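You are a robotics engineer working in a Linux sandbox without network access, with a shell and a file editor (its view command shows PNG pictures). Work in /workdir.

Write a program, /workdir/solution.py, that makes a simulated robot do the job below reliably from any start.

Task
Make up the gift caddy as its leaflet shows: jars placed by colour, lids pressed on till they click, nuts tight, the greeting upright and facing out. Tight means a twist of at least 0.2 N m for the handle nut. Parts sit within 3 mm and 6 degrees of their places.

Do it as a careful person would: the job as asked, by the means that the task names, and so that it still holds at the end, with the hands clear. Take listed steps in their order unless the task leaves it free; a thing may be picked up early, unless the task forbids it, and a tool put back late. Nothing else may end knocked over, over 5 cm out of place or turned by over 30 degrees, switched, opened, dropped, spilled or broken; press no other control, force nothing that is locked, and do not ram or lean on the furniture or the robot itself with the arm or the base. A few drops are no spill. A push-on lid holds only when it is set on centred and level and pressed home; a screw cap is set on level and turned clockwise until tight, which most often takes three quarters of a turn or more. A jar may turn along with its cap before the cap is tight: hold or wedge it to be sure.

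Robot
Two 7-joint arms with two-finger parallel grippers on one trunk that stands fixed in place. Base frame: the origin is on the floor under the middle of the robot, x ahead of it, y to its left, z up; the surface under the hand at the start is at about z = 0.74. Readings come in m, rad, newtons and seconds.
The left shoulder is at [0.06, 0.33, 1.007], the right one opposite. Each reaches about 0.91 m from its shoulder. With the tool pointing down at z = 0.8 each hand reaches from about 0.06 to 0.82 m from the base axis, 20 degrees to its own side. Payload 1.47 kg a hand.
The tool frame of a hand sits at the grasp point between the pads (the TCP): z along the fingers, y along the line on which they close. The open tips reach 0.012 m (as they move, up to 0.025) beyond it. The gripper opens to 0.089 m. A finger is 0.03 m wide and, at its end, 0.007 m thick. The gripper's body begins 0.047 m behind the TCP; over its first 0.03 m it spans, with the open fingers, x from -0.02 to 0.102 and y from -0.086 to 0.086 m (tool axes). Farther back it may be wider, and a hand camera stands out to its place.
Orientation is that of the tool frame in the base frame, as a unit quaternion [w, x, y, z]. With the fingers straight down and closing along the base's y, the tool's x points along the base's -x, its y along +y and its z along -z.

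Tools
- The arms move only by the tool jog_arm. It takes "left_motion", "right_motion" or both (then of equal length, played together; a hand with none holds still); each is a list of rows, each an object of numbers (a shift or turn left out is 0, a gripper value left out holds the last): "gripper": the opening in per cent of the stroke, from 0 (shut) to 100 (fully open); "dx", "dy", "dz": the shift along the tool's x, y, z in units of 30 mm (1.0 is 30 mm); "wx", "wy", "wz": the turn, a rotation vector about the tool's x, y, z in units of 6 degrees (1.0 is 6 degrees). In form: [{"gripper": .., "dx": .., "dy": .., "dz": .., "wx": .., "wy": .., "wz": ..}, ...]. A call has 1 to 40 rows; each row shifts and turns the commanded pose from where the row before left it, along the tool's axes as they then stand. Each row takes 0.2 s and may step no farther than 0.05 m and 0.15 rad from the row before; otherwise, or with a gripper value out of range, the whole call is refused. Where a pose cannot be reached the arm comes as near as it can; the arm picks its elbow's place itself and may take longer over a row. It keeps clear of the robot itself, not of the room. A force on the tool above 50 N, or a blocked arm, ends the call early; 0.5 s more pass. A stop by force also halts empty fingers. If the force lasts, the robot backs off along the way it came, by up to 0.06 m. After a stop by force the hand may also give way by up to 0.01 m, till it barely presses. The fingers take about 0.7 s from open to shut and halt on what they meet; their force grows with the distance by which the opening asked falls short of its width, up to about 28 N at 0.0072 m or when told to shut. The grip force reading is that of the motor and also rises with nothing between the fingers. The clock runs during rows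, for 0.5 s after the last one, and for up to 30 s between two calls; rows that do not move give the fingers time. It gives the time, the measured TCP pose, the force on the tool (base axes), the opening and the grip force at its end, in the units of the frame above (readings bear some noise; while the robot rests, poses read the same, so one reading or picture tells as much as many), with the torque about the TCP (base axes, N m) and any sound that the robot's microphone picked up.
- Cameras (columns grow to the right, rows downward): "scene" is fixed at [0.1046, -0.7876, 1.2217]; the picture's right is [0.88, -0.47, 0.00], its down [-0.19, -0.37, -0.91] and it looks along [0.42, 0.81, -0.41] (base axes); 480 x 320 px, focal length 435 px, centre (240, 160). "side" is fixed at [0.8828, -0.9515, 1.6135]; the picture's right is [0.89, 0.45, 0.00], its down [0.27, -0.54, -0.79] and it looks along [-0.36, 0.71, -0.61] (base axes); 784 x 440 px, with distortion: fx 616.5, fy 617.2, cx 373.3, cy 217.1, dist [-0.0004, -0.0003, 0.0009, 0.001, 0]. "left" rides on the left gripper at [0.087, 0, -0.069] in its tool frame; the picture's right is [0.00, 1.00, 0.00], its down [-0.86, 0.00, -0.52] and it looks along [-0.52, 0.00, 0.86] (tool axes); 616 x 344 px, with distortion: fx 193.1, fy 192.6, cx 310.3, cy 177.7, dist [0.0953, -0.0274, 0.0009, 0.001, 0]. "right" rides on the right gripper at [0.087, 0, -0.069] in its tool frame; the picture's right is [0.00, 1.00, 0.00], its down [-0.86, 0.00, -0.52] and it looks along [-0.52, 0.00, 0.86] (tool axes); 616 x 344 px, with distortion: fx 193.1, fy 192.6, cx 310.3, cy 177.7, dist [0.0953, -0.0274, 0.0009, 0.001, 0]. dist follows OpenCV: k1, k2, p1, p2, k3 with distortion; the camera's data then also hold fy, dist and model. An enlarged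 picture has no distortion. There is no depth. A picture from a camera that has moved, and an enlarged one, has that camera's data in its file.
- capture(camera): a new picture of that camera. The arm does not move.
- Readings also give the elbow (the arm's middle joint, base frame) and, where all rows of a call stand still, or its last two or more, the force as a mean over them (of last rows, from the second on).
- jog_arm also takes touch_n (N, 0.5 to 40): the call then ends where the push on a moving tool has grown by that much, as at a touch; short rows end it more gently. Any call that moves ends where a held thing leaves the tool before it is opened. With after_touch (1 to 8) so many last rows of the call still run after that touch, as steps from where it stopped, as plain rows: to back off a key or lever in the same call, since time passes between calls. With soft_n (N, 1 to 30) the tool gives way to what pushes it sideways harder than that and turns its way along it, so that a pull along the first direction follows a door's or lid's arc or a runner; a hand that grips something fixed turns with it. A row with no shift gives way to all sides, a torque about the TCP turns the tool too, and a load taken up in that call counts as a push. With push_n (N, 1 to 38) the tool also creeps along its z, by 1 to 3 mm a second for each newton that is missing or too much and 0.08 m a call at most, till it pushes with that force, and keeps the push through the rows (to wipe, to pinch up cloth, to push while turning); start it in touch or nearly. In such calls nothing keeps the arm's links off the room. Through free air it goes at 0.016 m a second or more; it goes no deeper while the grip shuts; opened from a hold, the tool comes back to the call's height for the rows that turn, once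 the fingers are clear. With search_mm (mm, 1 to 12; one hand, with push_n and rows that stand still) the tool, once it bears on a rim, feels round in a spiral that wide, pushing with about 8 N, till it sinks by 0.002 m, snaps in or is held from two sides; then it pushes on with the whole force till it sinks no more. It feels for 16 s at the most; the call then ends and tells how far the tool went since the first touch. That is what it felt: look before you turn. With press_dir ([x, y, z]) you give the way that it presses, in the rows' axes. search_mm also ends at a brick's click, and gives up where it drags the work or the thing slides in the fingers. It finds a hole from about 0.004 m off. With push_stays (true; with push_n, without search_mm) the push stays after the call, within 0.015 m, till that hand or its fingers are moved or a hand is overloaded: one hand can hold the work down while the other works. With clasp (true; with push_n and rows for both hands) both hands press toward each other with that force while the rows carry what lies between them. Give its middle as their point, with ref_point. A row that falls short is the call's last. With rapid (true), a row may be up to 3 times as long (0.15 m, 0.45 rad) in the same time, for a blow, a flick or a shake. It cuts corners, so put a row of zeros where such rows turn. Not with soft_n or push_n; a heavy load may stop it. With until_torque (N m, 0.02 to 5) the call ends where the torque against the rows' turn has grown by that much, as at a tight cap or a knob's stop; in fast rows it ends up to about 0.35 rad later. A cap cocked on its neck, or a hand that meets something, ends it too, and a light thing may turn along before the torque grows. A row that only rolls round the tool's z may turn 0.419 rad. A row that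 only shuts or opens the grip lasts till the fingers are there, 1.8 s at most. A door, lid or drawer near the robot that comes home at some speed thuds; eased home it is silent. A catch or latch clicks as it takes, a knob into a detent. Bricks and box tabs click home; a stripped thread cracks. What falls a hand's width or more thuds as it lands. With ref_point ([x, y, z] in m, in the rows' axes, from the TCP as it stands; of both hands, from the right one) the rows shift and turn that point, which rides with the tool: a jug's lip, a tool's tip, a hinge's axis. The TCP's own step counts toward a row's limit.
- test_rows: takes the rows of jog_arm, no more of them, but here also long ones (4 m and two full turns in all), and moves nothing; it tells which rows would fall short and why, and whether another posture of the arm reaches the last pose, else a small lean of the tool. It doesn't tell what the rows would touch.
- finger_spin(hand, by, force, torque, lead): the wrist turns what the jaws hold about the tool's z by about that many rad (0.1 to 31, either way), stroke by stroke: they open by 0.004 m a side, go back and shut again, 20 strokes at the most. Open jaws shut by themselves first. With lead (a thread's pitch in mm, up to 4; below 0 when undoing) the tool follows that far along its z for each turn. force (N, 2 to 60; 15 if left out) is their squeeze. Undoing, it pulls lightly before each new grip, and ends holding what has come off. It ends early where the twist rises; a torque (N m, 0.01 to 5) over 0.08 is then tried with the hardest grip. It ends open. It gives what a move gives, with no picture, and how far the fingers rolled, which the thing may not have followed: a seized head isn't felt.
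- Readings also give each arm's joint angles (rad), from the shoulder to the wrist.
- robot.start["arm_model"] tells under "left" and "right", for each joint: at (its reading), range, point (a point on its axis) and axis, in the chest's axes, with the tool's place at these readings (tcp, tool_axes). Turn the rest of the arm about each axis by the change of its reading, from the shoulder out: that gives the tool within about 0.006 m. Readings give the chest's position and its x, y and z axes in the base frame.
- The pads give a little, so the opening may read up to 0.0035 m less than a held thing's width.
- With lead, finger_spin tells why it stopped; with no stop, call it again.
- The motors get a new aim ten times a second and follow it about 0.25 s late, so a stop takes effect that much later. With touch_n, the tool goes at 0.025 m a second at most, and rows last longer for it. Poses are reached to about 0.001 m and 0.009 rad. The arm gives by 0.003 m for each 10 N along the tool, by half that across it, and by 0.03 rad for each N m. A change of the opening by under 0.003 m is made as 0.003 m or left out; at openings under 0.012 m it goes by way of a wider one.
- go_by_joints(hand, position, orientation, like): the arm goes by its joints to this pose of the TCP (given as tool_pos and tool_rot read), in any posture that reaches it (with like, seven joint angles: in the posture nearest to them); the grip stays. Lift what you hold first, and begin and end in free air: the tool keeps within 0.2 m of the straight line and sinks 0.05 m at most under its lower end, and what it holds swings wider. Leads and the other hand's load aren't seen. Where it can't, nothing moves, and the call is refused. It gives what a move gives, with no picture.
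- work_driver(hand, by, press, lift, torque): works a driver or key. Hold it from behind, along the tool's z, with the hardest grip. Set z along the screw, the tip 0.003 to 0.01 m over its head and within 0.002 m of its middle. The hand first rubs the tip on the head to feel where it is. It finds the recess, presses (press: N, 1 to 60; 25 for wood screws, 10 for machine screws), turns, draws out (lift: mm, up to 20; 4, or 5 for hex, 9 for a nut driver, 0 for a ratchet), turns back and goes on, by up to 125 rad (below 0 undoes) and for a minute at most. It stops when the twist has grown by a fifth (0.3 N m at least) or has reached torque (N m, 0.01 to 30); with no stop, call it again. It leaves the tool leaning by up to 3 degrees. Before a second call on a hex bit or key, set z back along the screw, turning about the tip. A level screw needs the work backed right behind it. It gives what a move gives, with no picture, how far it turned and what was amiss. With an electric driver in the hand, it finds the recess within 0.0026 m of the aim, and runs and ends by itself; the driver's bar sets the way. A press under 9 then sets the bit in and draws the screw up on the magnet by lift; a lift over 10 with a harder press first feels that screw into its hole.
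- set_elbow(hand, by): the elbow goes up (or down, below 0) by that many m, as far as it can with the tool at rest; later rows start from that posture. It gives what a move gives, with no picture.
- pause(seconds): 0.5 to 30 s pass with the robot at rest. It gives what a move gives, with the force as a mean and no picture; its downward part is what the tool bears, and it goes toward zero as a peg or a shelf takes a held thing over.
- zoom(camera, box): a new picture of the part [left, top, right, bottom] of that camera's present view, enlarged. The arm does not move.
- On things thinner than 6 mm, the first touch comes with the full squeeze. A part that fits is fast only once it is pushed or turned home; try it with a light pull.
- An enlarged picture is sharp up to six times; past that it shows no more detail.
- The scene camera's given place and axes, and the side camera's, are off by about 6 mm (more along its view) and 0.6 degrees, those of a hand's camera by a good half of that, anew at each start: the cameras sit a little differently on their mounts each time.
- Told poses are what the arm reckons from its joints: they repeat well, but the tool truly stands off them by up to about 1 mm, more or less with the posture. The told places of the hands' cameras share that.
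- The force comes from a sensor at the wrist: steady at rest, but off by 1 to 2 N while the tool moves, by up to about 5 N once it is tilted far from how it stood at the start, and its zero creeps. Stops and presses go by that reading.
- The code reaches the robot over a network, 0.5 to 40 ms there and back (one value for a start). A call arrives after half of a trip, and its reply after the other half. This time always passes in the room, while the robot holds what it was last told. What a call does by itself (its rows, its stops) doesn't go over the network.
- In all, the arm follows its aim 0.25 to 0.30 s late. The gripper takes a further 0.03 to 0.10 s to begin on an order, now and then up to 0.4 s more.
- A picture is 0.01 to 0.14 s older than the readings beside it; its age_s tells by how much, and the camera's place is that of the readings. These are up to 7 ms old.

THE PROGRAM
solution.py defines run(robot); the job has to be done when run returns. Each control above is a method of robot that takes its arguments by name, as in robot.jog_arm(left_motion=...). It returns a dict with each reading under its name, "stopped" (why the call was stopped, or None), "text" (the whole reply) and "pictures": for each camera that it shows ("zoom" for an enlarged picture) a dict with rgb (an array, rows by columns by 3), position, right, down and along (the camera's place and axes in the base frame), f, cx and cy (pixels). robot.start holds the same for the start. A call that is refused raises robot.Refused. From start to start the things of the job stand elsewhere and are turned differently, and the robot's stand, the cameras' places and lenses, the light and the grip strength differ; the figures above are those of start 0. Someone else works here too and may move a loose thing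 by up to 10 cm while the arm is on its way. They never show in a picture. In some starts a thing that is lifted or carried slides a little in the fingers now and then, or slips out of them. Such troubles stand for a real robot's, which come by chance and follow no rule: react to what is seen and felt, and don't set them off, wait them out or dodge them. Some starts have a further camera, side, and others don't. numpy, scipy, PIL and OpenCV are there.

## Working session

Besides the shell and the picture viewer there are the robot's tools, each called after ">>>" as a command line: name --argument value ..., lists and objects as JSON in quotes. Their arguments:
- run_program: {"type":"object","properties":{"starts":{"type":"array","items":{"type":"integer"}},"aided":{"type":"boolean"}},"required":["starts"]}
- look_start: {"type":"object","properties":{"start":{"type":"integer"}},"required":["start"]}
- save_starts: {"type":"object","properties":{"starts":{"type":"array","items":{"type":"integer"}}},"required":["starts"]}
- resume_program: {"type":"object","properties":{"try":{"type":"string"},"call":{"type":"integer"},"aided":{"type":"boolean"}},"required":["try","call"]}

Start 0 reads:
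clock: 0.0
left_tool_pos: [0.4091, 0.2161, 1.0333]
left_tool_rot: [0.0, 0.0, 1.0, 0.0]
left_wrist_force: [0.0, 0.0, 0.0]
left_moment: [0.0, 0.0, 0.0]
left_opening: 0.0888
left_gripper_force: 0.2
left_joint angles: [1.44, -0.66, -0.859, 2.197, -0.487, 1.431, -2.37]
left_elbow: [0.0789, 0.4859, 1.2601]
right_tool_pos: [0.4519, -0.0984, 1.0265]
right_tool_rot: [0.001, -0.002, 1.0, 0.0]
right_wrist_force: [0.0, 0.0, 0.0]
right_moment: [0.0, 0.0, 0.0]
right_opening: 0.0888
right_gripper_force: 0.0
right_joint angles: [0.457, -0.08, 0.073, 1.96, 0.005, 1.26, -2.616]
right_elbow: [0.0841, -0.3141, 1.3031]
chest position: [-0.0001, -0.0002, 1.0071]
chest axes: [[1.0, 0.0004, 0.0], [-0.0004, 1.0, 0.0], [0.0, 0.0, 1.0]]
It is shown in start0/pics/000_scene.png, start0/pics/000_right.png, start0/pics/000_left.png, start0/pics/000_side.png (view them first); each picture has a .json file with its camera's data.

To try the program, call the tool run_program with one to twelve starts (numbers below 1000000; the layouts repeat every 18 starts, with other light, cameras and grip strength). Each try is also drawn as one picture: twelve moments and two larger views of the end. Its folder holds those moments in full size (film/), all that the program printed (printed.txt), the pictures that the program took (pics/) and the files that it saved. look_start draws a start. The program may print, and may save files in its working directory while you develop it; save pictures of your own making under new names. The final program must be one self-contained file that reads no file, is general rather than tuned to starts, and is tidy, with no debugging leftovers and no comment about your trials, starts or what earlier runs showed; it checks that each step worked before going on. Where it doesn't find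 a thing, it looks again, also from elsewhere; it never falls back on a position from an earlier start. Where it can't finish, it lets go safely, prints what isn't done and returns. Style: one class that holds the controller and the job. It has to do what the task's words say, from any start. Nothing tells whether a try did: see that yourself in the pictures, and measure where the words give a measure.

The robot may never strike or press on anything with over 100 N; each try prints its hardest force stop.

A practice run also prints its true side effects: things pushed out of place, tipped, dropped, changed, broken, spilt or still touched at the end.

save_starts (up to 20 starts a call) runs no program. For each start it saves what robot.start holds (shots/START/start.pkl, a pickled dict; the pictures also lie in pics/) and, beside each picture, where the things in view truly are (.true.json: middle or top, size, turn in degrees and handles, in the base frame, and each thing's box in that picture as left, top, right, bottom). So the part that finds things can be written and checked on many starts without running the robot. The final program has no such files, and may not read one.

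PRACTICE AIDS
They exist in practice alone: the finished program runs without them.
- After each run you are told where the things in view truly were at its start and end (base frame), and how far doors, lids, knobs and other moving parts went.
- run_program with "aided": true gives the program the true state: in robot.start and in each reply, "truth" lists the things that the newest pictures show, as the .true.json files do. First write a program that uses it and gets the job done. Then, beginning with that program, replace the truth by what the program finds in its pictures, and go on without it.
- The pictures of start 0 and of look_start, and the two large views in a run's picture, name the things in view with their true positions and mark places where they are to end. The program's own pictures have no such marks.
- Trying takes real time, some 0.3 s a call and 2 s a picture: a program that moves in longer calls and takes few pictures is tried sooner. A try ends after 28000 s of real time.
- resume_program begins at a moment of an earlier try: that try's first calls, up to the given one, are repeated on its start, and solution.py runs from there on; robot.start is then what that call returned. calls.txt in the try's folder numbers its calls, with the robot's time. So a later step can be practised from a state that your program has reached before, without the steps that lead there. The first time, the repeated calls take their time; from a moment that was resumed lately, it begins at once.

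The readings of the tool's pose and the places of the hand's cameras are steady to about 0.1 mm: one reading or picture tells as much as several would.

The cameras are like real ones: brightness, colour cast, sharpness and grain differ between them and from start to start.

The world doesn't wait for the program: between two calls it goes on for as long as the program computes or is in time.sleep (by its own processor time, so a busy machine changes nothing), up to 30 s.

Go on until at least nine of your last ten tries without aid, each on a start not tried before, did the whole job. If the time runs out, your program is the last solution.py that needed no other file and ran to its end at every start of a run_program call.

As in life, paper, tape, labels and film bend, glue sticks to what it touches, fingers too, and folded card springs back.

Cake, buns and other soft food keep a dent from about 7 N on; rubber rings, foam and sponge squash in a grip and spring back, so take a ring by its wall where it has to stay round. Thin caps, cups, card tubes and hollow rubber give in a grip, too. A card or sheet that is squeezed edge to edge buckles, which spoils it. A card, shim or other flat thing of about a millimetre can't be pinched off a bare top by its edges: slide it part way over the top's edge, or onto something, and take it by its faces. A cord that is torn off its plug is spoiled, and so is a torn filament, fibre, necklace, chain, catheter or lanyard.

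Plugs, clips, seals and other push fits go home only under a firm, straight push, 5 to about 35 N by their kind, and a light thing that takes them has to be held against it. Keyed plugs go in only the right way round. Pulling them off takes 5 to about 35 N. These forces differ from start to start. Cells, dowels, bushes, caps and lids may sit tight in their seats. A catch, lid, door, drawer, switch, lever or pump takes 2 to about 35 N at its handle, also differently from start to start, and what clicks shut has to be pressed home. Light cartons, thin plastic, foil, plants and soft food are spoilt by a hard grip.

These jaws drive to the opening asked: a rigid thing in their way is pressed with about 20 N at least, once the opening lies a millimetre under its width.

```bash
cd /workdir; ls -laR . | head -50; cat start0/pics/*.json; nproc; free -g; python3 -c "import sys,numpy,scipy,cv2,PIL;print(sys.version,numpy.__version__,scipy.__version__,cv2.__version__,PIL.__version__)"
```

```text
.:
total 16
drwxr-xr-x  4 agent agent 4096 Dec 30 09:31 .
drwxr-xr-x 22 root  root  4096 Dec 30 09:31 ..
drwxr-xr-x  2 agent agent 4096 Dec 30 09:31 pics
drwxr-xr-x  3 agent agent 4096 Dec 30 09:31 start0

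./pics:
total 8
drwxr-xr-x 2 agent agent 4096 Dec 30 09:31 .
drwxr-xr-x 4 agent agent 4096 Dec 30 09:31 ..

./start0:
total 12
drwxr-xr-x 3 agent agent 4096 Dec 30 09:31 .
drwxr-xr-x 4 agent agent 4096 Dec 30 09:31 ..
drwxr-xr-x 2 agent agent 4096 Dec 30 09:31 pics

./start0/pics:
total 1436
drwxr-xr-x 2 agent agent   4096 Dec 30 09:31 .
drwxr-xr-x 3 agent agent   4096 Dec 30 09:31 ..
-rw-r--r-- 1 agent agent    273 Jan  1  1970 000_left.json
-rw-r--r-- 1 agent agent 352053 Jan  1  1970 000_left.png
-rw-r--r-- 1 agent agent    273 Jan  1  1970 000_right.json
-rw-r--r-- 1 agent agent 326065 Jan  1  1970 000_right.png
-rw-r--r-- 1 agent agent    196 Jan  1  1970 000_scene.json
-rw-r--r-- 1 agent agent 275163 Jan  1  1970 000_scene.png
-rw-r--r-- 1 agent agent    274 Jan  1  1970 000_side.json
-rw-r--r-- 1 agent agent 483830 Jan  1  1970 000_side.png
{"position": [0.3213, 0.2159, 1.102], "right": [0.0017, 1.0, -0.0001], "down": [0.8554, -0.0014, 0.5179], "along": [0.5179, -0.0009, -0.8554], "f": 193.1, "cx": 310.3, "cy": 177.7, "fy": 192.6, "dist": [0.0953, -0.0274, 0.0009, 0.001, 0], "model": "radial", "age_s": 0.029}{"position": [0.3659, -0.0997, 1.0967], "right": [-0.0028, 1.0, 0.0004], "down": [0.8547, 0.0022, 0.5192], "along": [0.5192, 0.0018, -0.8547], "f": 193.1, "cx": 310.3, "cy": 177.7, "fy": 192.6, "dist": [0.0953, -0.0274, 0.0009, 0.001, 0], "model": "radial", "age_s": 0.027}{"position": [0.1046, -0.7876, 1.2217], "right": [0.8843, -0.4669, 0.0], "down": [-0.1933, -0.3661, -0.9103], "along": [0.425, 0.805, -0.414], "f": 434.8, "cx": 240.0, "cy": 160.0, "age_s": 0.032}{"position": [0.8828, -0.9515, 1.6135], "right": [0.8925, 0.451, 0.0], "down": [0.2747, -0.5436, -0.7932], "along": [-0.3577, 0.7079, -0.609], "f": 616.5, "cx": 373.3, "cy": 217.1, "fy": 617.2, "dist":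 [-0.0004, -0.0003, 0.0009, 0.001, 0], "model": "radial", "age_s": 0.019}2
               total        used        free      shared  buff/cache   available
Mem:               3           0           3           0           0           3
Swap:              0           0           0
3.13.15 (main, Aug  5 2026, 12:25:43) [GCC 15.3.0] 2.3.5 1.16.1 4.12.0 12.3.0
```

View /workdir/start0/pics/000_scene.png

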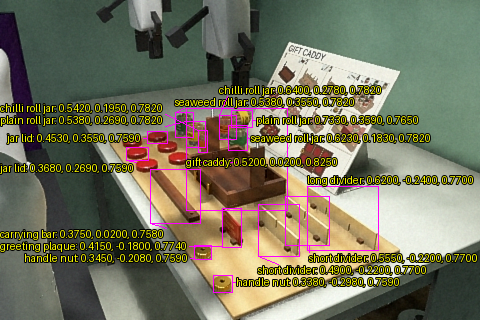

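View /workdir/start0/pics/000_right.png

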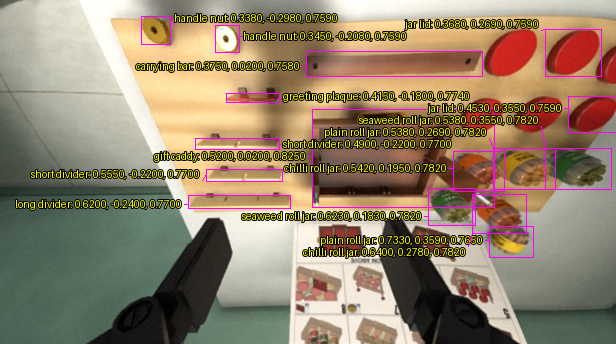

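View /workdir/start0/pics/000_left.png

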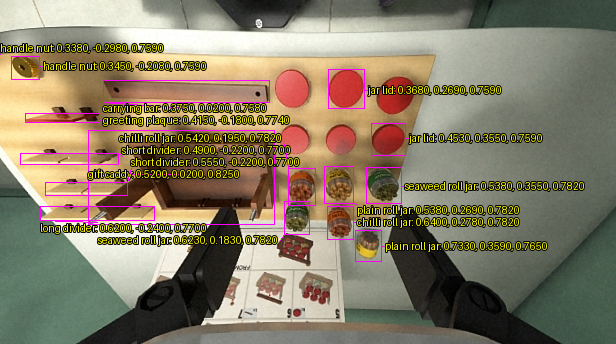

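View /workdir/start0/pics/000_side.png

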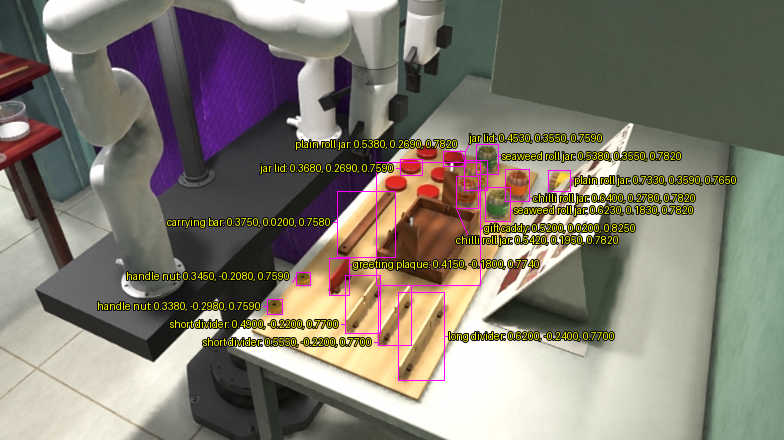

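>>> save_starts --starts '[0,1,2,3,4,5,6,7,8,9,10,11,12,13,14,15,16,17]'

```text
shots/0: start.pkl, pics/000_scene.true.json, pics/000_right.true.json, pics/000_left.true.json, pics/000_side.true.json
shots/1: start.pkl, pics/000_scene.true.json, pics/000_right.true.json, pics/000_left.true.json, pics/000_side.true.json
shots/2: start.pkl, pics/000_scene.true.json, pics/000_right.true.json, pics/000_left.true.json, pics/000_side.true.json
shots/3: start.pkl, pics/000_scene.true.json, pics/000_right.true.json, pics/000_left.true.json, pics/000_side.true.json
shots/4: start.pkl, pics/000_scene.true.json, pics/000_right.true.json, pics/000_left.true.json, pics/000_side.true.json
shots/5: start.pkl, pics/000_scene.true.json, pics/000_right.true.json, pics/000_left.true.json, pics/000_side.true.json
shots/6: start.pkl, pics/000_scene.true.json, pics/000_right.true.json, pics/000_left.true.json, pics/000_side.true.json
shots/7: start.pkl, pics/000_scene.true.json, pics/000_right.true.json, pics/000_left.true.json, pics/000_side.true.json
shots/8: start.pkl, pics/000_scene.true.json, pics/000_right.true.json, pics/000_left.true.json, pics/000_side.true.json
shots/9: start.pkl, pics/000_scene.true.json, pics/000_right.true.json, pics/000_left.true.json, pics/000_side.true.json
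shots/10: start.pkl, pics/000_scene.true.json, pics/000_right.true.json, pics/000_left.true.json, pics/000_side.true.json
shots/11: start.pkl, pics/000_scene.true.json, pics/000_right.true.json, pics/000_left.true.json, pics/000_side.true.json
shots/12: start.pkl, pics/000_scene.true.json, pics/000_right.true.json, pics/000_left.true.json, pics/000_side.true.json
shots/13: start.pkl, pics/000_scene.true.json, pics/000_right.true.json, pics/000_left.true.json, pics/000_side.true.json
shots/14: start.pkl, pics/000_scene.true.json, pics/000_right.true.json, pics/000_left.true.json, pics/000_side.true.json
shots/15: start.pkl, pics/000_scene.true.json, pics/000_right.true.json, pics/000_left.true.json, pics/000_side.true.json
shots/16: start.pkl, pics/000_scene.true.json, pics/000_right.true.json, pics/000_left.true.json, pics/000_side.true.json
shots/17: start.pkl, pics/000_scene.true.json, pics/000_right.true.json, pics/000_left.true.json, pics/000_side.true.json
```

```bash
cd /workdir; ls -R . | head -60
```

```text
.:
pics
shots
start0

./pics:

./shots:
0
1
10
11
12
13
14
15
16
17
2
3
4
5
6
7
8
9

./shots/0:
pics
start.pkl

./shots/0/pics:
000_left.json
000_left.png
000_left.true.json
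000_right.json
000_right.png
000_right.true.json
000_scene.json
000_scene.png
000_scene.true.json
000_side.json
000_side.png
000_side.true.json

./shots/1:
pics
start.pkl

./shots/1/pics:
000_left.json
000_left.png
000_left.true.json
000_right.json
000_right.png
000_right.true.json
000_scene.json
000_scene.png
000_scene.true.json
000_side.json
```

```bash
cd /workdir; cat shots/0/pics/000_left.true.json; echo; python3 -c "
import pickle
d=pickle.load(open('shots/0/start.pkl','rb'))
for k,v in d.items():
    if k=='pictures':
        for c,p in v.items(): print(c,{a:(b.shape if a=='rgb' else b) for a,b in p.items()})
    else: print(k,v)
"
```

```text
{"time_s": 0.0, "things": [{"name": "gift caddy", "centre": [0.52, 0.02, 0.825], "size": [0.224, 0.155, 0.146], "yaw": -90.0, "tilt": 0, "foot_top_z": [0.752, 0.898], "box": [88, 130, 274, 224]}, {"name": "long divider", "centre": [0.62, -0.24, 0.77], "size": [0.198, 0.004, 0.036], "yaw": -90.0, "tilt": 0, "foot_top_z": [0.752, 0.788], "box": [40, 206, 154, 220]}, {"name": "short divider", "centre": [0.555, -0.22, 0.77], "size": [0.133, 0.004, 0.036], "yaw": -90.0, "tilt": 0, "foot_top_z": [0.752, 0.788], "box": [45, 182, 127, 195]}, {"name": "short divider", "centre": [0.49, -0.22, 0.77], "size": [0.133, 0.004, 0.036], "yaw": -90.0, "tilt": 0, "foot_top_z": [0.752, 0.788], "box": [20, 153, 118, 164]}, {"name": "plain roll jar", "centre": [0.538, 0.269, 0.782], "size": [0.052, 0.052, 0.06], "yaw": -90.0, "tilt": 0, "foot_top_z": [0.752, 0.812], "box": [324, 166, 353, 203]}, {"name": "plain roll jar", "centre": [0.733, 0.359, 0.765], "size": [0.052, 0.052, 0.06], "yaw": -95.0, "tilt": 90, "foot_top_z": [0.735, 0.796], "box": [355, 230, 381, 261]}, {"name": "seaweed roll jar", "centre": [0.623, 0.183, 0.782], "size": [0.052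, 0.052, 0.06], "yaw": -90.0, "tilt": 0, "foot_top_z": [0.752, 0.812], "box": [284, 199, 309, 232]}, {"name": "seaweed roll jar", "centre": [0.538, 0.355, 0.782], "size": [0.052, 0.052, 0.06], "yaw": -90.0, "tilt": 0, "foot_top_z": [0.752, 0.812], "box": [366, 167, 401, 203]}, {"name": "chilli roll jar", "centre": [0.542, 0.195, 0.782], "size": [0.052, 0.052, 0.06], "yaw": 23.0, "tilt": 0, "foot_top_z": [0.752, 0.812], "box": [288, 168, 315, 205]}, {"name": "chilli roll jar", "centre": [0.64, 0.278, 0.782], "size": [0.052, 0.052, 0.06], "yaw": -62.0, "tilt": 0, "foot_top_z": [0.752, 0.812], "box": [327, 206, 353, 239]}, {"name": "carrying bar", "centre": [0.375, 0.02, 0.758], "size": [0.242, 0.024, 0.012], "yaw": -90.0, "tilt": 0, "foot_top_z": [0.752, 0.764], "box": [103, 80, 269, 102]}, {"name": "greeting plaque", "centre": [0.415, -0.18, 0.774], "size": [0.07, 0.004, 0.044], "yaw": -90.0, "tilt": 0, "foot_top_z": [0.752, 0.796], "box": [25, 113, 99, 122]}, {"name": "handle nut", "centre": [0.345, -0.208, 0.759], "size": [0.028, 0.028, 0.014], "yaw": 56.0, "tilt": 0, "foot_top_z": [0.752, 0.766], "box": [11, 56, 39, 79]}, {"name": "handle nut", "centre": [0.338, -0.298, 0.759], "size": [0.028, 0.028, 0.014], "yaw": -81.0, "tilt": 0, "foot_top_z": [0.752, 0.766], "box": [-28, 54, -11, 79]}, {"name": "jar lid", "centre": [0.368, 0.269, 0.759], "size": [0.054, 0.054, 0.014], "yaw": -90.0, "tilt": 0, "foot_top_z": [0.752, 0.766], "box": [328, 69, 364, 108]}, {"name": "jar lid", "centre": [0.453, 0.355, 0.759], "size": [0.054, 0.054, 0.014], "yaw": -90.0, "tilt": 0, "foot_top_z": [0.752, 0.766], "box": [371, 123, 405, 155]}]}
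stopped None
text clock: 0.0
left_tool_pos: [0.4091, 0.2161, 1.0333]
left_tool_rot: [0.0, 0.0, 1.0, 0.0]
left_wrist_force: [0.0, 0.0, 0.0]
left_moment: [0.0, 0.0, 0.0]
left_opening: 0.0888
left_gripper_force: 0.2
left_joint angles: [1.44, -0.66, -0.859, 2.197, -0.487, 1.431, -2.37]
left_elbow: [0.0789, 0.4859, 1.2601]
right_tool_pos: [0.4519, -0.0984, 1.0265]
right_tool_rot: [0.001, -0.002, 1.0, 0.0]
right_wrist_force: [0.0, 0.0, 0.0]
right_moment: [0.0, 0.0, 0.0]
right_opening: 0.0888
right_gripper_force: 0.0
right_joint angles: [0.457, -0.08, 0.073, 1.96, 0.005, 1.26, -2.616]
right_elbow: [0.0841, -0.3141, 1.3031]
chest position: [-0.0001, -0.0002, 1.0071]
chest axes: [[1.0, 0.0004, 0.0], [-0.0004, 1.0, 0.0], [0.0, 0.0, 1.0]]
clock 0.0
left_tool_pos [0.4091, 0.2161, 1.0333]
left_tool_rot [0.0, 0.0, 1.0, 0.0]
left_wrist_force [0.0, 0.0, 0.0]
left_moment [0.0, 0.0, 0.0]
left_opening 0.0888
left_gripper_force 0.2
left_joint angles [1.44, -0.66, -0.859, 2.197, -0.487, 1.431, -2.37]
left_elbow [0.0789, 0.4859, 1.2601]
right_tool_pos [0.4519, -0.0984, 1.0265]
right_tool_rot [0.001, -0.002, 1.0, 0.0]
right_wrist_force [0.0, 0.0, 0.0]
right_moment [0.0, 0.0, 0.0]
right_opening 0.0888
right_gripper_force 0.0
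right_joint angles [0.457, -0.08, 0.073, 1.96, 0.005, 1.26, -2.616]
right_elbow [0.0841, -0.3141, 1.3031]
chest position [-0.0001, -0.0002, 1.0071]
chest axes [[1.0, 0.0004, 0.0], [-0.0004, 1.0, 0.0], [0.0, 0.0, 1.0]]
scene {'position': array([ 0.1046, -0.7876,  1.2217]), 'right': array([ 0.8843, -0.4669,  0.    ]), 'down': array([-0.1933, -0.3661, -0.9103]), 'along': array([ 0.425,  0.805, -0.414]), 'f': 434.8, 'cx': 240.0, 'cy': 160.0, 'age_s': 0.032, 'rgb': (320, 480, 3)}
right {'position': array([ 0.3659, -0.0997,  1.0967]), 'right': array([-2.8e-03,  1.0e+00,  4.0e-04]), 'down': array([0.8547, 0.0022, 0.5192]), 'along': array([ 0.5192,  0.0018, -0.8547]), 'f': 193.1, 'cx': 310.3, 'cy': 177.7, 'fy': 192.6, 'dist': array([ 0.0953, -0.0274,  0.0009,  0.001 ,  0.    ]), 'model': 'radial', 'age_s': 0.027, 'rgb': (344, 616, 3)}
left {'position': array([0.3213, 0.2159, 1.102 ]), 'right': array([ 1.7e-03,  1.0e+00, -1.0e-04]), 'down': array([ 0.8554, -0.0014,  0.5179]), 'along': array([ 0.5179, -0.0009, -0.8554]), 'f': 193.1, 'cx': 310.3, 'cy': 177.7, 'fy': 192.6, 'dist': array([ 0.0953, -0.0274,  0.0009,  0.001 ,  0.    ]), 'model': 'radial', 'age_s': 0.029, 'rgb': (344, 616, 3)}
side {'position': array([ 0.8828, -0.9515,  1.6135]), 'right': array([0.8925, 0.451 , 0.    ]), 'down': array([ 0.2747, -0.5436, -0.7932]), 'along': array([-0.3577,  0.7079, -0.609 ]), 'f': 616.5, 'cx': 373.3, 'cy': 217.1, 'fy': 617.2, 'dist': array([-0.0004, -0.0003,  0.0009,  0.001 ,  0.    ]), 'model': 'radial', 'age_s': 0.019, 'rgb': (440, 784, 3)}
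arm_model {'left': {'at': [1.43955, -0.65904, -0.85783, 2.1965, -0.4873, 1.43169, -2.37051], 'range': [[-3.05433, 3.05433], [-2.02458, 2.05949], [-3.05433, 3.05433], [-0.05236, 3.15905], [-3.05433, 3.05433], [-1.65806, 3.10669], [-3.05433, 3.05433]], 'point': [[0.06, 0.33, 0.0], [0.06, 0.33, 0.0], [0.0365, 0.5079, 0.2316], [0.0794, 0.4862, 0.2527], [0.3546, 0.2689, 0.2731], [0.3546, 0.2689, 0.2731], [0.4091, 0.2159, 0.1761]], 'axis': [[0.0, 0.0, -1.0], [0.9914, 0.1309, 0.0], [0.0802, -0.6071, -0.7906], [0.5701, 0.6785, -0.4632], [-0.7097, 0.6908, 0.1385], [0.6976, 0.7165, 0.0006], [-0.0006, -0.0002, 1.0]], 'slides': [False, False, False, False, False, False, False], 'tcp': [0.4092, 0.216, 0.0263], 'tool_axes': [[-1.0, 0.0009, -0.0006], [0.0009, 1.0, 0.0002], [0.0006, 0.0002, -1.0]]}, 'right': {'at': [0.45728, -0.08011, 0.07313, 1.95931, 0.00576, 1.2603, -2.61677], 'range': [[-3.05433, 3.05433], [-2.02458, 2.05949], [-3.05433, 3.05433], [-0.05236, 3.15905], [-3.05433, 3.05433], [-1.65806, 3.10669], [-3.05433, 3.05433]], 'point': [[0.06, -0.33, 0.0], [0.06, -0.33, 0.0], [0.0389, -0.3404, 0.2921], [0.0841, -0.3139, 0.2963], [0.386, -0.1371, 0.2661], [0.386, -0.1371, 0.2661], [0.4518, -0.0987, 0.1693]], 'axis': [[0.0, 0.0, 1.0], [-0.4415, 0.8972, 0.0], [-0.0719, -0.0354, 0.9968], [-0.5057, 0.8627, -0.0059], [0.8229, 0.4803, -0.3036], [-0.5042, 0.8636, -0.0004], [0.002, 0.0007, -1.0]], 'slides': [False, False, False, False, False, False, False], 'tcp': [0.4521, -0.0986, 0.0195], 'tool_axes': [[-1.0, -0.0036, -0.002], [-0.0036, 1.0, 0.0007], [0.002, 0.0007, -1.0]]}}
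```

```bash
cd /workdir; python3 -c "
import json,glob
for s in range(18):
    print('== start',s)
    seen={}
    for f in sorted(glob.glob(f'shots/{s}/pics/*.true.json')):
        d=json.load(open(f))
        its=d if isinstance(d,list) else d.get('things',d)
        for t in its:
            t=dict(t); t.pop('box',None)
            seen[json.dumps(t)]=1
    if s<3:
        for k in sorted(seen): print(k)
    else: print(len(seen))
"
```

```text
== start 0
{"name": "carrying bar", "centre": [0.375, 0.02, 0.758], "size": [0.242, 0.024, 0.012], "yaw": -90.0, "tilt": 0, "foot_top_z": [0.752, 0.764]}
{"name": "chilli roll jar", "centre": [0.542, 0.195, 0.782], "size": [0.052, 0.052, 0.06], "yaw": 23.0, "tilt": 0, "foot_top_z": [0.752, 0.812]}
{"name": "chilli roll jar", "centre": [0.64, 0.278, 0.782], "size": [0.052, 0.052, 0.06], "yaw": -62.0, "tilt": 0, "foot_top_z": [0.752, 0.812]}
{"name": "gift caddy", "centre": [0.52, 0.02, 0.825], "size": [0.224, 0.155, 0.146], "yaw": -90.0, "tilt": 0, "foot_top_z": [0.752, 0.898]}
{"name": "greeting plaque", "centre": [0.415, -0.18, 0.774], "size": [0.07, 0.004, 0.044], "yaw": -90.0, "tilt": 0, "foot_top_z": [0.752, 0.796]}
{"name": "handle nut", "centre": [0.338, -0.298, 0.759], "size": [0.028, 0.028, 0.014], "yaw": -81.0, "tilt": 0, "foot_top_z": [0.752, 0.766]}
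{"name": "handle nut", "centre": [0.345, -0.208, 0.759], "size": [0.028, 0.028, 0.014], "yaw": 56.0, "tilt": 0, "foot_top_z": [0.752, 0.766]}
{"name": "jar lid", "centre": [0.368, 0.269, 0.759], "size": [0.054, 0.054, 0.014], "yaw": -90.0, "tilt": 0, "foot_top_z": [0.752, 0.766]}
{"name": "jar lid", "centre": [0.453, 0.355, 0.759], "size": [0.054, 0.054, 0.014], "yaw": -90.0, "tilt": 0, "foot_top_z": [0.752, 0.766]}
{"name": "long divider", "centre": [0.62, -0.24, 0.77], "size": [0.198, 0.004, 0.036], "yaw": -90.0, "tilt": 0, "foot_top_z": [0.752, 0.788]}
{"name": "plain roll jar", "centre": [0.538, 0.269, 0.782], "size": [0.052, 0.052, 0.06], "yaw": -90.0, "tilt": 0, "foot_top_z": [0.752, 0.812]}
{"name": "plain roll jar", "centre": [0.733, 0.359, 0.765], "size": [0.052, 0.052, 0.06], "yaw": -95.0, "tilt": 90, "foot_top_z": [0.735, 0.796]}
{"name": "seaweed roll jar", "centre": [0.538, 0.355, 0.782], "size": [0.052, 0.052, 0.06], "yaw": -90.0, "tilt": 0, "foot_top_z": [0.752, 0.812]}
{"name": "seaweed roll jar", "centre": [0.623, 0.183, 0.782], "size": [0.052, 0.052, 0.06], "yaw": -90.0, "tilt": 0, "foot_top_z": [0.752, 0.812]}
{"name": "short divider", "centre": [0.49, -0.22, 0.77], "size": [0.133, 0.004, 0.036], "yaw": -90.0, "tilt": 0, "foot_top_z": [0.752, 0.788]}
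{"name": "short divider", "centre": [0.555, -0.22, 0.77], "size": [0.133, 0.004, 0.036], "yaw": -90.0, "tilt": 0, "foot_top_z": [0.752, 0.788]}
== start 1
{"name": "carrying bar", "centre": [0.525, 0.17, 0.758], "size": [0.242, 0.024, 0.012], "yaw": -90.0, "tilt": 0, "foot_top_z": [0.752, 0.764]}
{"name": "chilli roll jar", "centre": [0.688, 0.333, 0.782], "size": [0.052, 0.052, 0.06], "yaw": -90.0, "tilt": 0, "foot_top_z": [0.752, 0.812]}
{"name": "chilli roll jar", "centre": [0.773, 0.419, 0.782], "size": [0.052, 0.052, 0.06], "yaw": -90.0, "tilt": 0, "foot_top_z": [0.752, 0.812]}
{"name": "gift caddy", "centre": [0.67, 0.17, 0.825], "size": [0.224, 0.155, 0.146], "yaw": -90.0, "tilt": 0, "foot_top_z": [0.752, 0.898]}
{"name": "greeting plaque", "centre": [0.565, -0.03, 0.774], "size": [0.07, 0.004, 0.044], "yaw": -90.0, "tilt": 0, "foot_top_z": [0.752, 0.796]}
{"name": "handle nut", "centre": [0.517, -0.164, 0.759], "size": [0.028, 0.028, 0.014], "yaw": -29.0, "tilt": 0, "foot_top_z": [0.752, 0.766]}
{"name": "handle nut", "centre": [0.57, -0.134, 0.759], "size": [0.028, 0.028, 0.014], "yaw": 165.0, "tilt": 0, "foot_top_z": [0.752, 0.766]}
{"name": "jar lid", "centre": [0.518, 0.419, 0.759], "size": [0.054, 0.054, 0.014], "yaw": -90.0, "tilt": 0, "foot_top_z": [0.752, 0.766]}
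{"name": "jar lid", "centre": [0.59, 0.525, 0.759], "size": [0.054, 0.054, 0.014], "yaw": 158.0, "tilt": 0, "foot_top_z": [0.752, 0.766]}
{"name": "long divider", "centre": [0.77, -0.09, 0.77], "size": [0.198, 0.004, 0.036], "yaw": -90.0, "tilt": 0, "foot_top_z": [0.752, 0.788]}
{"name": "plain roll jar", "centre": [0.688, 0.419, 0.782], "size": [0.052, 0.052, 0.06], "yaw": -90.0, "tilt": 0, "foot_top_z": [0.752, 0.812]}
{"name": "plain roll jar", "centre": [0.769, 0.548, 0.782], "size": [0.052, 0.052, 0.06], "yaw": 31.0, "tilt": 0, "foot_top_z": [0.752, 0.812]}
{"name": "seaweed roll jar", "centre": [0.688, 0.505, 0.782], "size": [0.052, 0.052, 0.06], "yaw": -90.0, "tilt": 0, "foot_top_z": [0.752, 0.812]}
{"name": "seaweed roll jar", "centre": [0.773, 0.333, 0.782], "size": [0.052, 0.052, 0.06], "yaw": -90.0, "tilt": 0, "foot_top_z": [0.752, 0.812]}
{"name": "short divider", "centre": [0.64, -0.07, 0.77], "size": [0.133, 0.004, 0.036], "yaw": -90.0, "tilt": 0, "foot_top_z": [0.752, 0.788]}
{"name": "short divider", "centre": [0.705, -0.07, 0.77], "size": [0.133, 0.004, 0.036], "yaw": -90.0, "tilt": 0, "foot_top_z": [0.752, 0.788]}
== start 2
{"name": "carrying bar", "centre": [0.34, 0.103, 0.758], "size": [0.242, 0.024, 0.012], "yaw": 80.0, "tilt": 0, "foot_top_z": [0.752, 0.764]}
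{"name": "chilli roll jar", "centre": [0.538, 0.283, 0.782], "size": [0.052, 0.052, 0.06], "yaw": -90.0, "tilt": 0, "foot_top_z": [0.752, 0.812]}
{"name": "chilli roll jar", "centre": [0.623, 0.369, 0.782], "size": [0.052, 0.052, 0.06], "yaw": -90.0, "tilt": 0, "foot_top_z": [0.752, 0.812]}
{"name": "gift caddy", "centre": [0.52, 0.12, 0.825], "size": [0.224, 0.155, 0.146], "yaw": -90.0, "tilt": 0, "foot_top_z": [0.752, 0.898]}
{"name": "greeting plaque", "centre": [0.415, -0.08, 0.774], "size": [0.07, 0.004, 0.044], "yaw": -90.0, "tilt": 0, "foot_top_z": [0.752, 0.796]}
{"name": "handle nut", "centre": [0.314, -0.177, 0.75], "size": [0.028, 0.028, 0.014], "yaw": 28.0, "tilt": 28, "foot_top_z": [0.735, 0.765]}
{"name": "handle nut", "centre": [0.359, -0.094, 0.759], "size": [0.028, 0.028, 0.014], "yaw": 5.0, "tilt": 0, "foot_top_z": [0.752, 0.766]}
{"name": "jar lid", "centre": [0.368, 0.369, 0.759], "size": [0.054, 0.054, 0.014], "yaw": -90.0, "tilt": 0, "foot_top_z": [0.752, 0.766]}
{"name": "jar lid", "centre": [0.454, 0.497, 0.759], "size": [0.054, 0.054, 0.014], "yaw": -126.0, "tilt": 0, "foot_top_z": [0.752, 0.766]}
{"name": "long divider", "centre": [0.62, -0.14, 0.77], "size": [0.198, 0.004, 0.036], "yaw": -90.0, "tilt": 0, "foot_top_z": [0.752, 0.788]}
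{"name": "plain roll jar", "centre": [0.541, 0.352, 0.782], "size": [0.052, 0.052, 0.06], "yaw": -78.0, "tilt": 0, "foot_top_z": [0.752, 0.812]}
{"name": "plain roll jar", "centre": [0.605, 0.565, 0.765], "size": [0.052, 0.052, 0.06], "yaw": 174.0, "tilt": 90, "foot_top_z": [0.735, 0.796]}
{"name": "seaweed roll jar", "centre": [0.538, 0.435, 0.782], "size": [0.052, 0.052, 0.06], "yaw": 22.0, "tilt": 0, "foot_top_z": [0.752, 0.812]}
{"name": "seaweed roll jar", "centre": [0.623, 0.283, 0.782], "size": [0.052, 0.052, 0.06], "yaw": -90.0, "tilt": 0, "foot_top_z": [0.752, 0.812]}
{"name": "short divider", "centre": [0.49, -0.12, 0.77], "size": [0.133, 0.004, 0.036], "yaw": -90.0, "tilt": 0, "foot_top_z": [0.752, 0.788]}
{"name": "short divider", "centre": [0.555, -0.12, 0.77], "size": [0.133, 0.004, 0.036], "yaw": -90.0, "tilt": 0, "foot_top_z": [0.752, 0.788]}
== start 3
16
== start 4
16
== start 5
16
== start 6
16
== start 7
16
== start 8
16
== start 9
16
== start 10
16
== start 11
16
== start 12
16
== start 13
16
== start 14
16
== start 15
16
== start 16
16
== start 17
16
```

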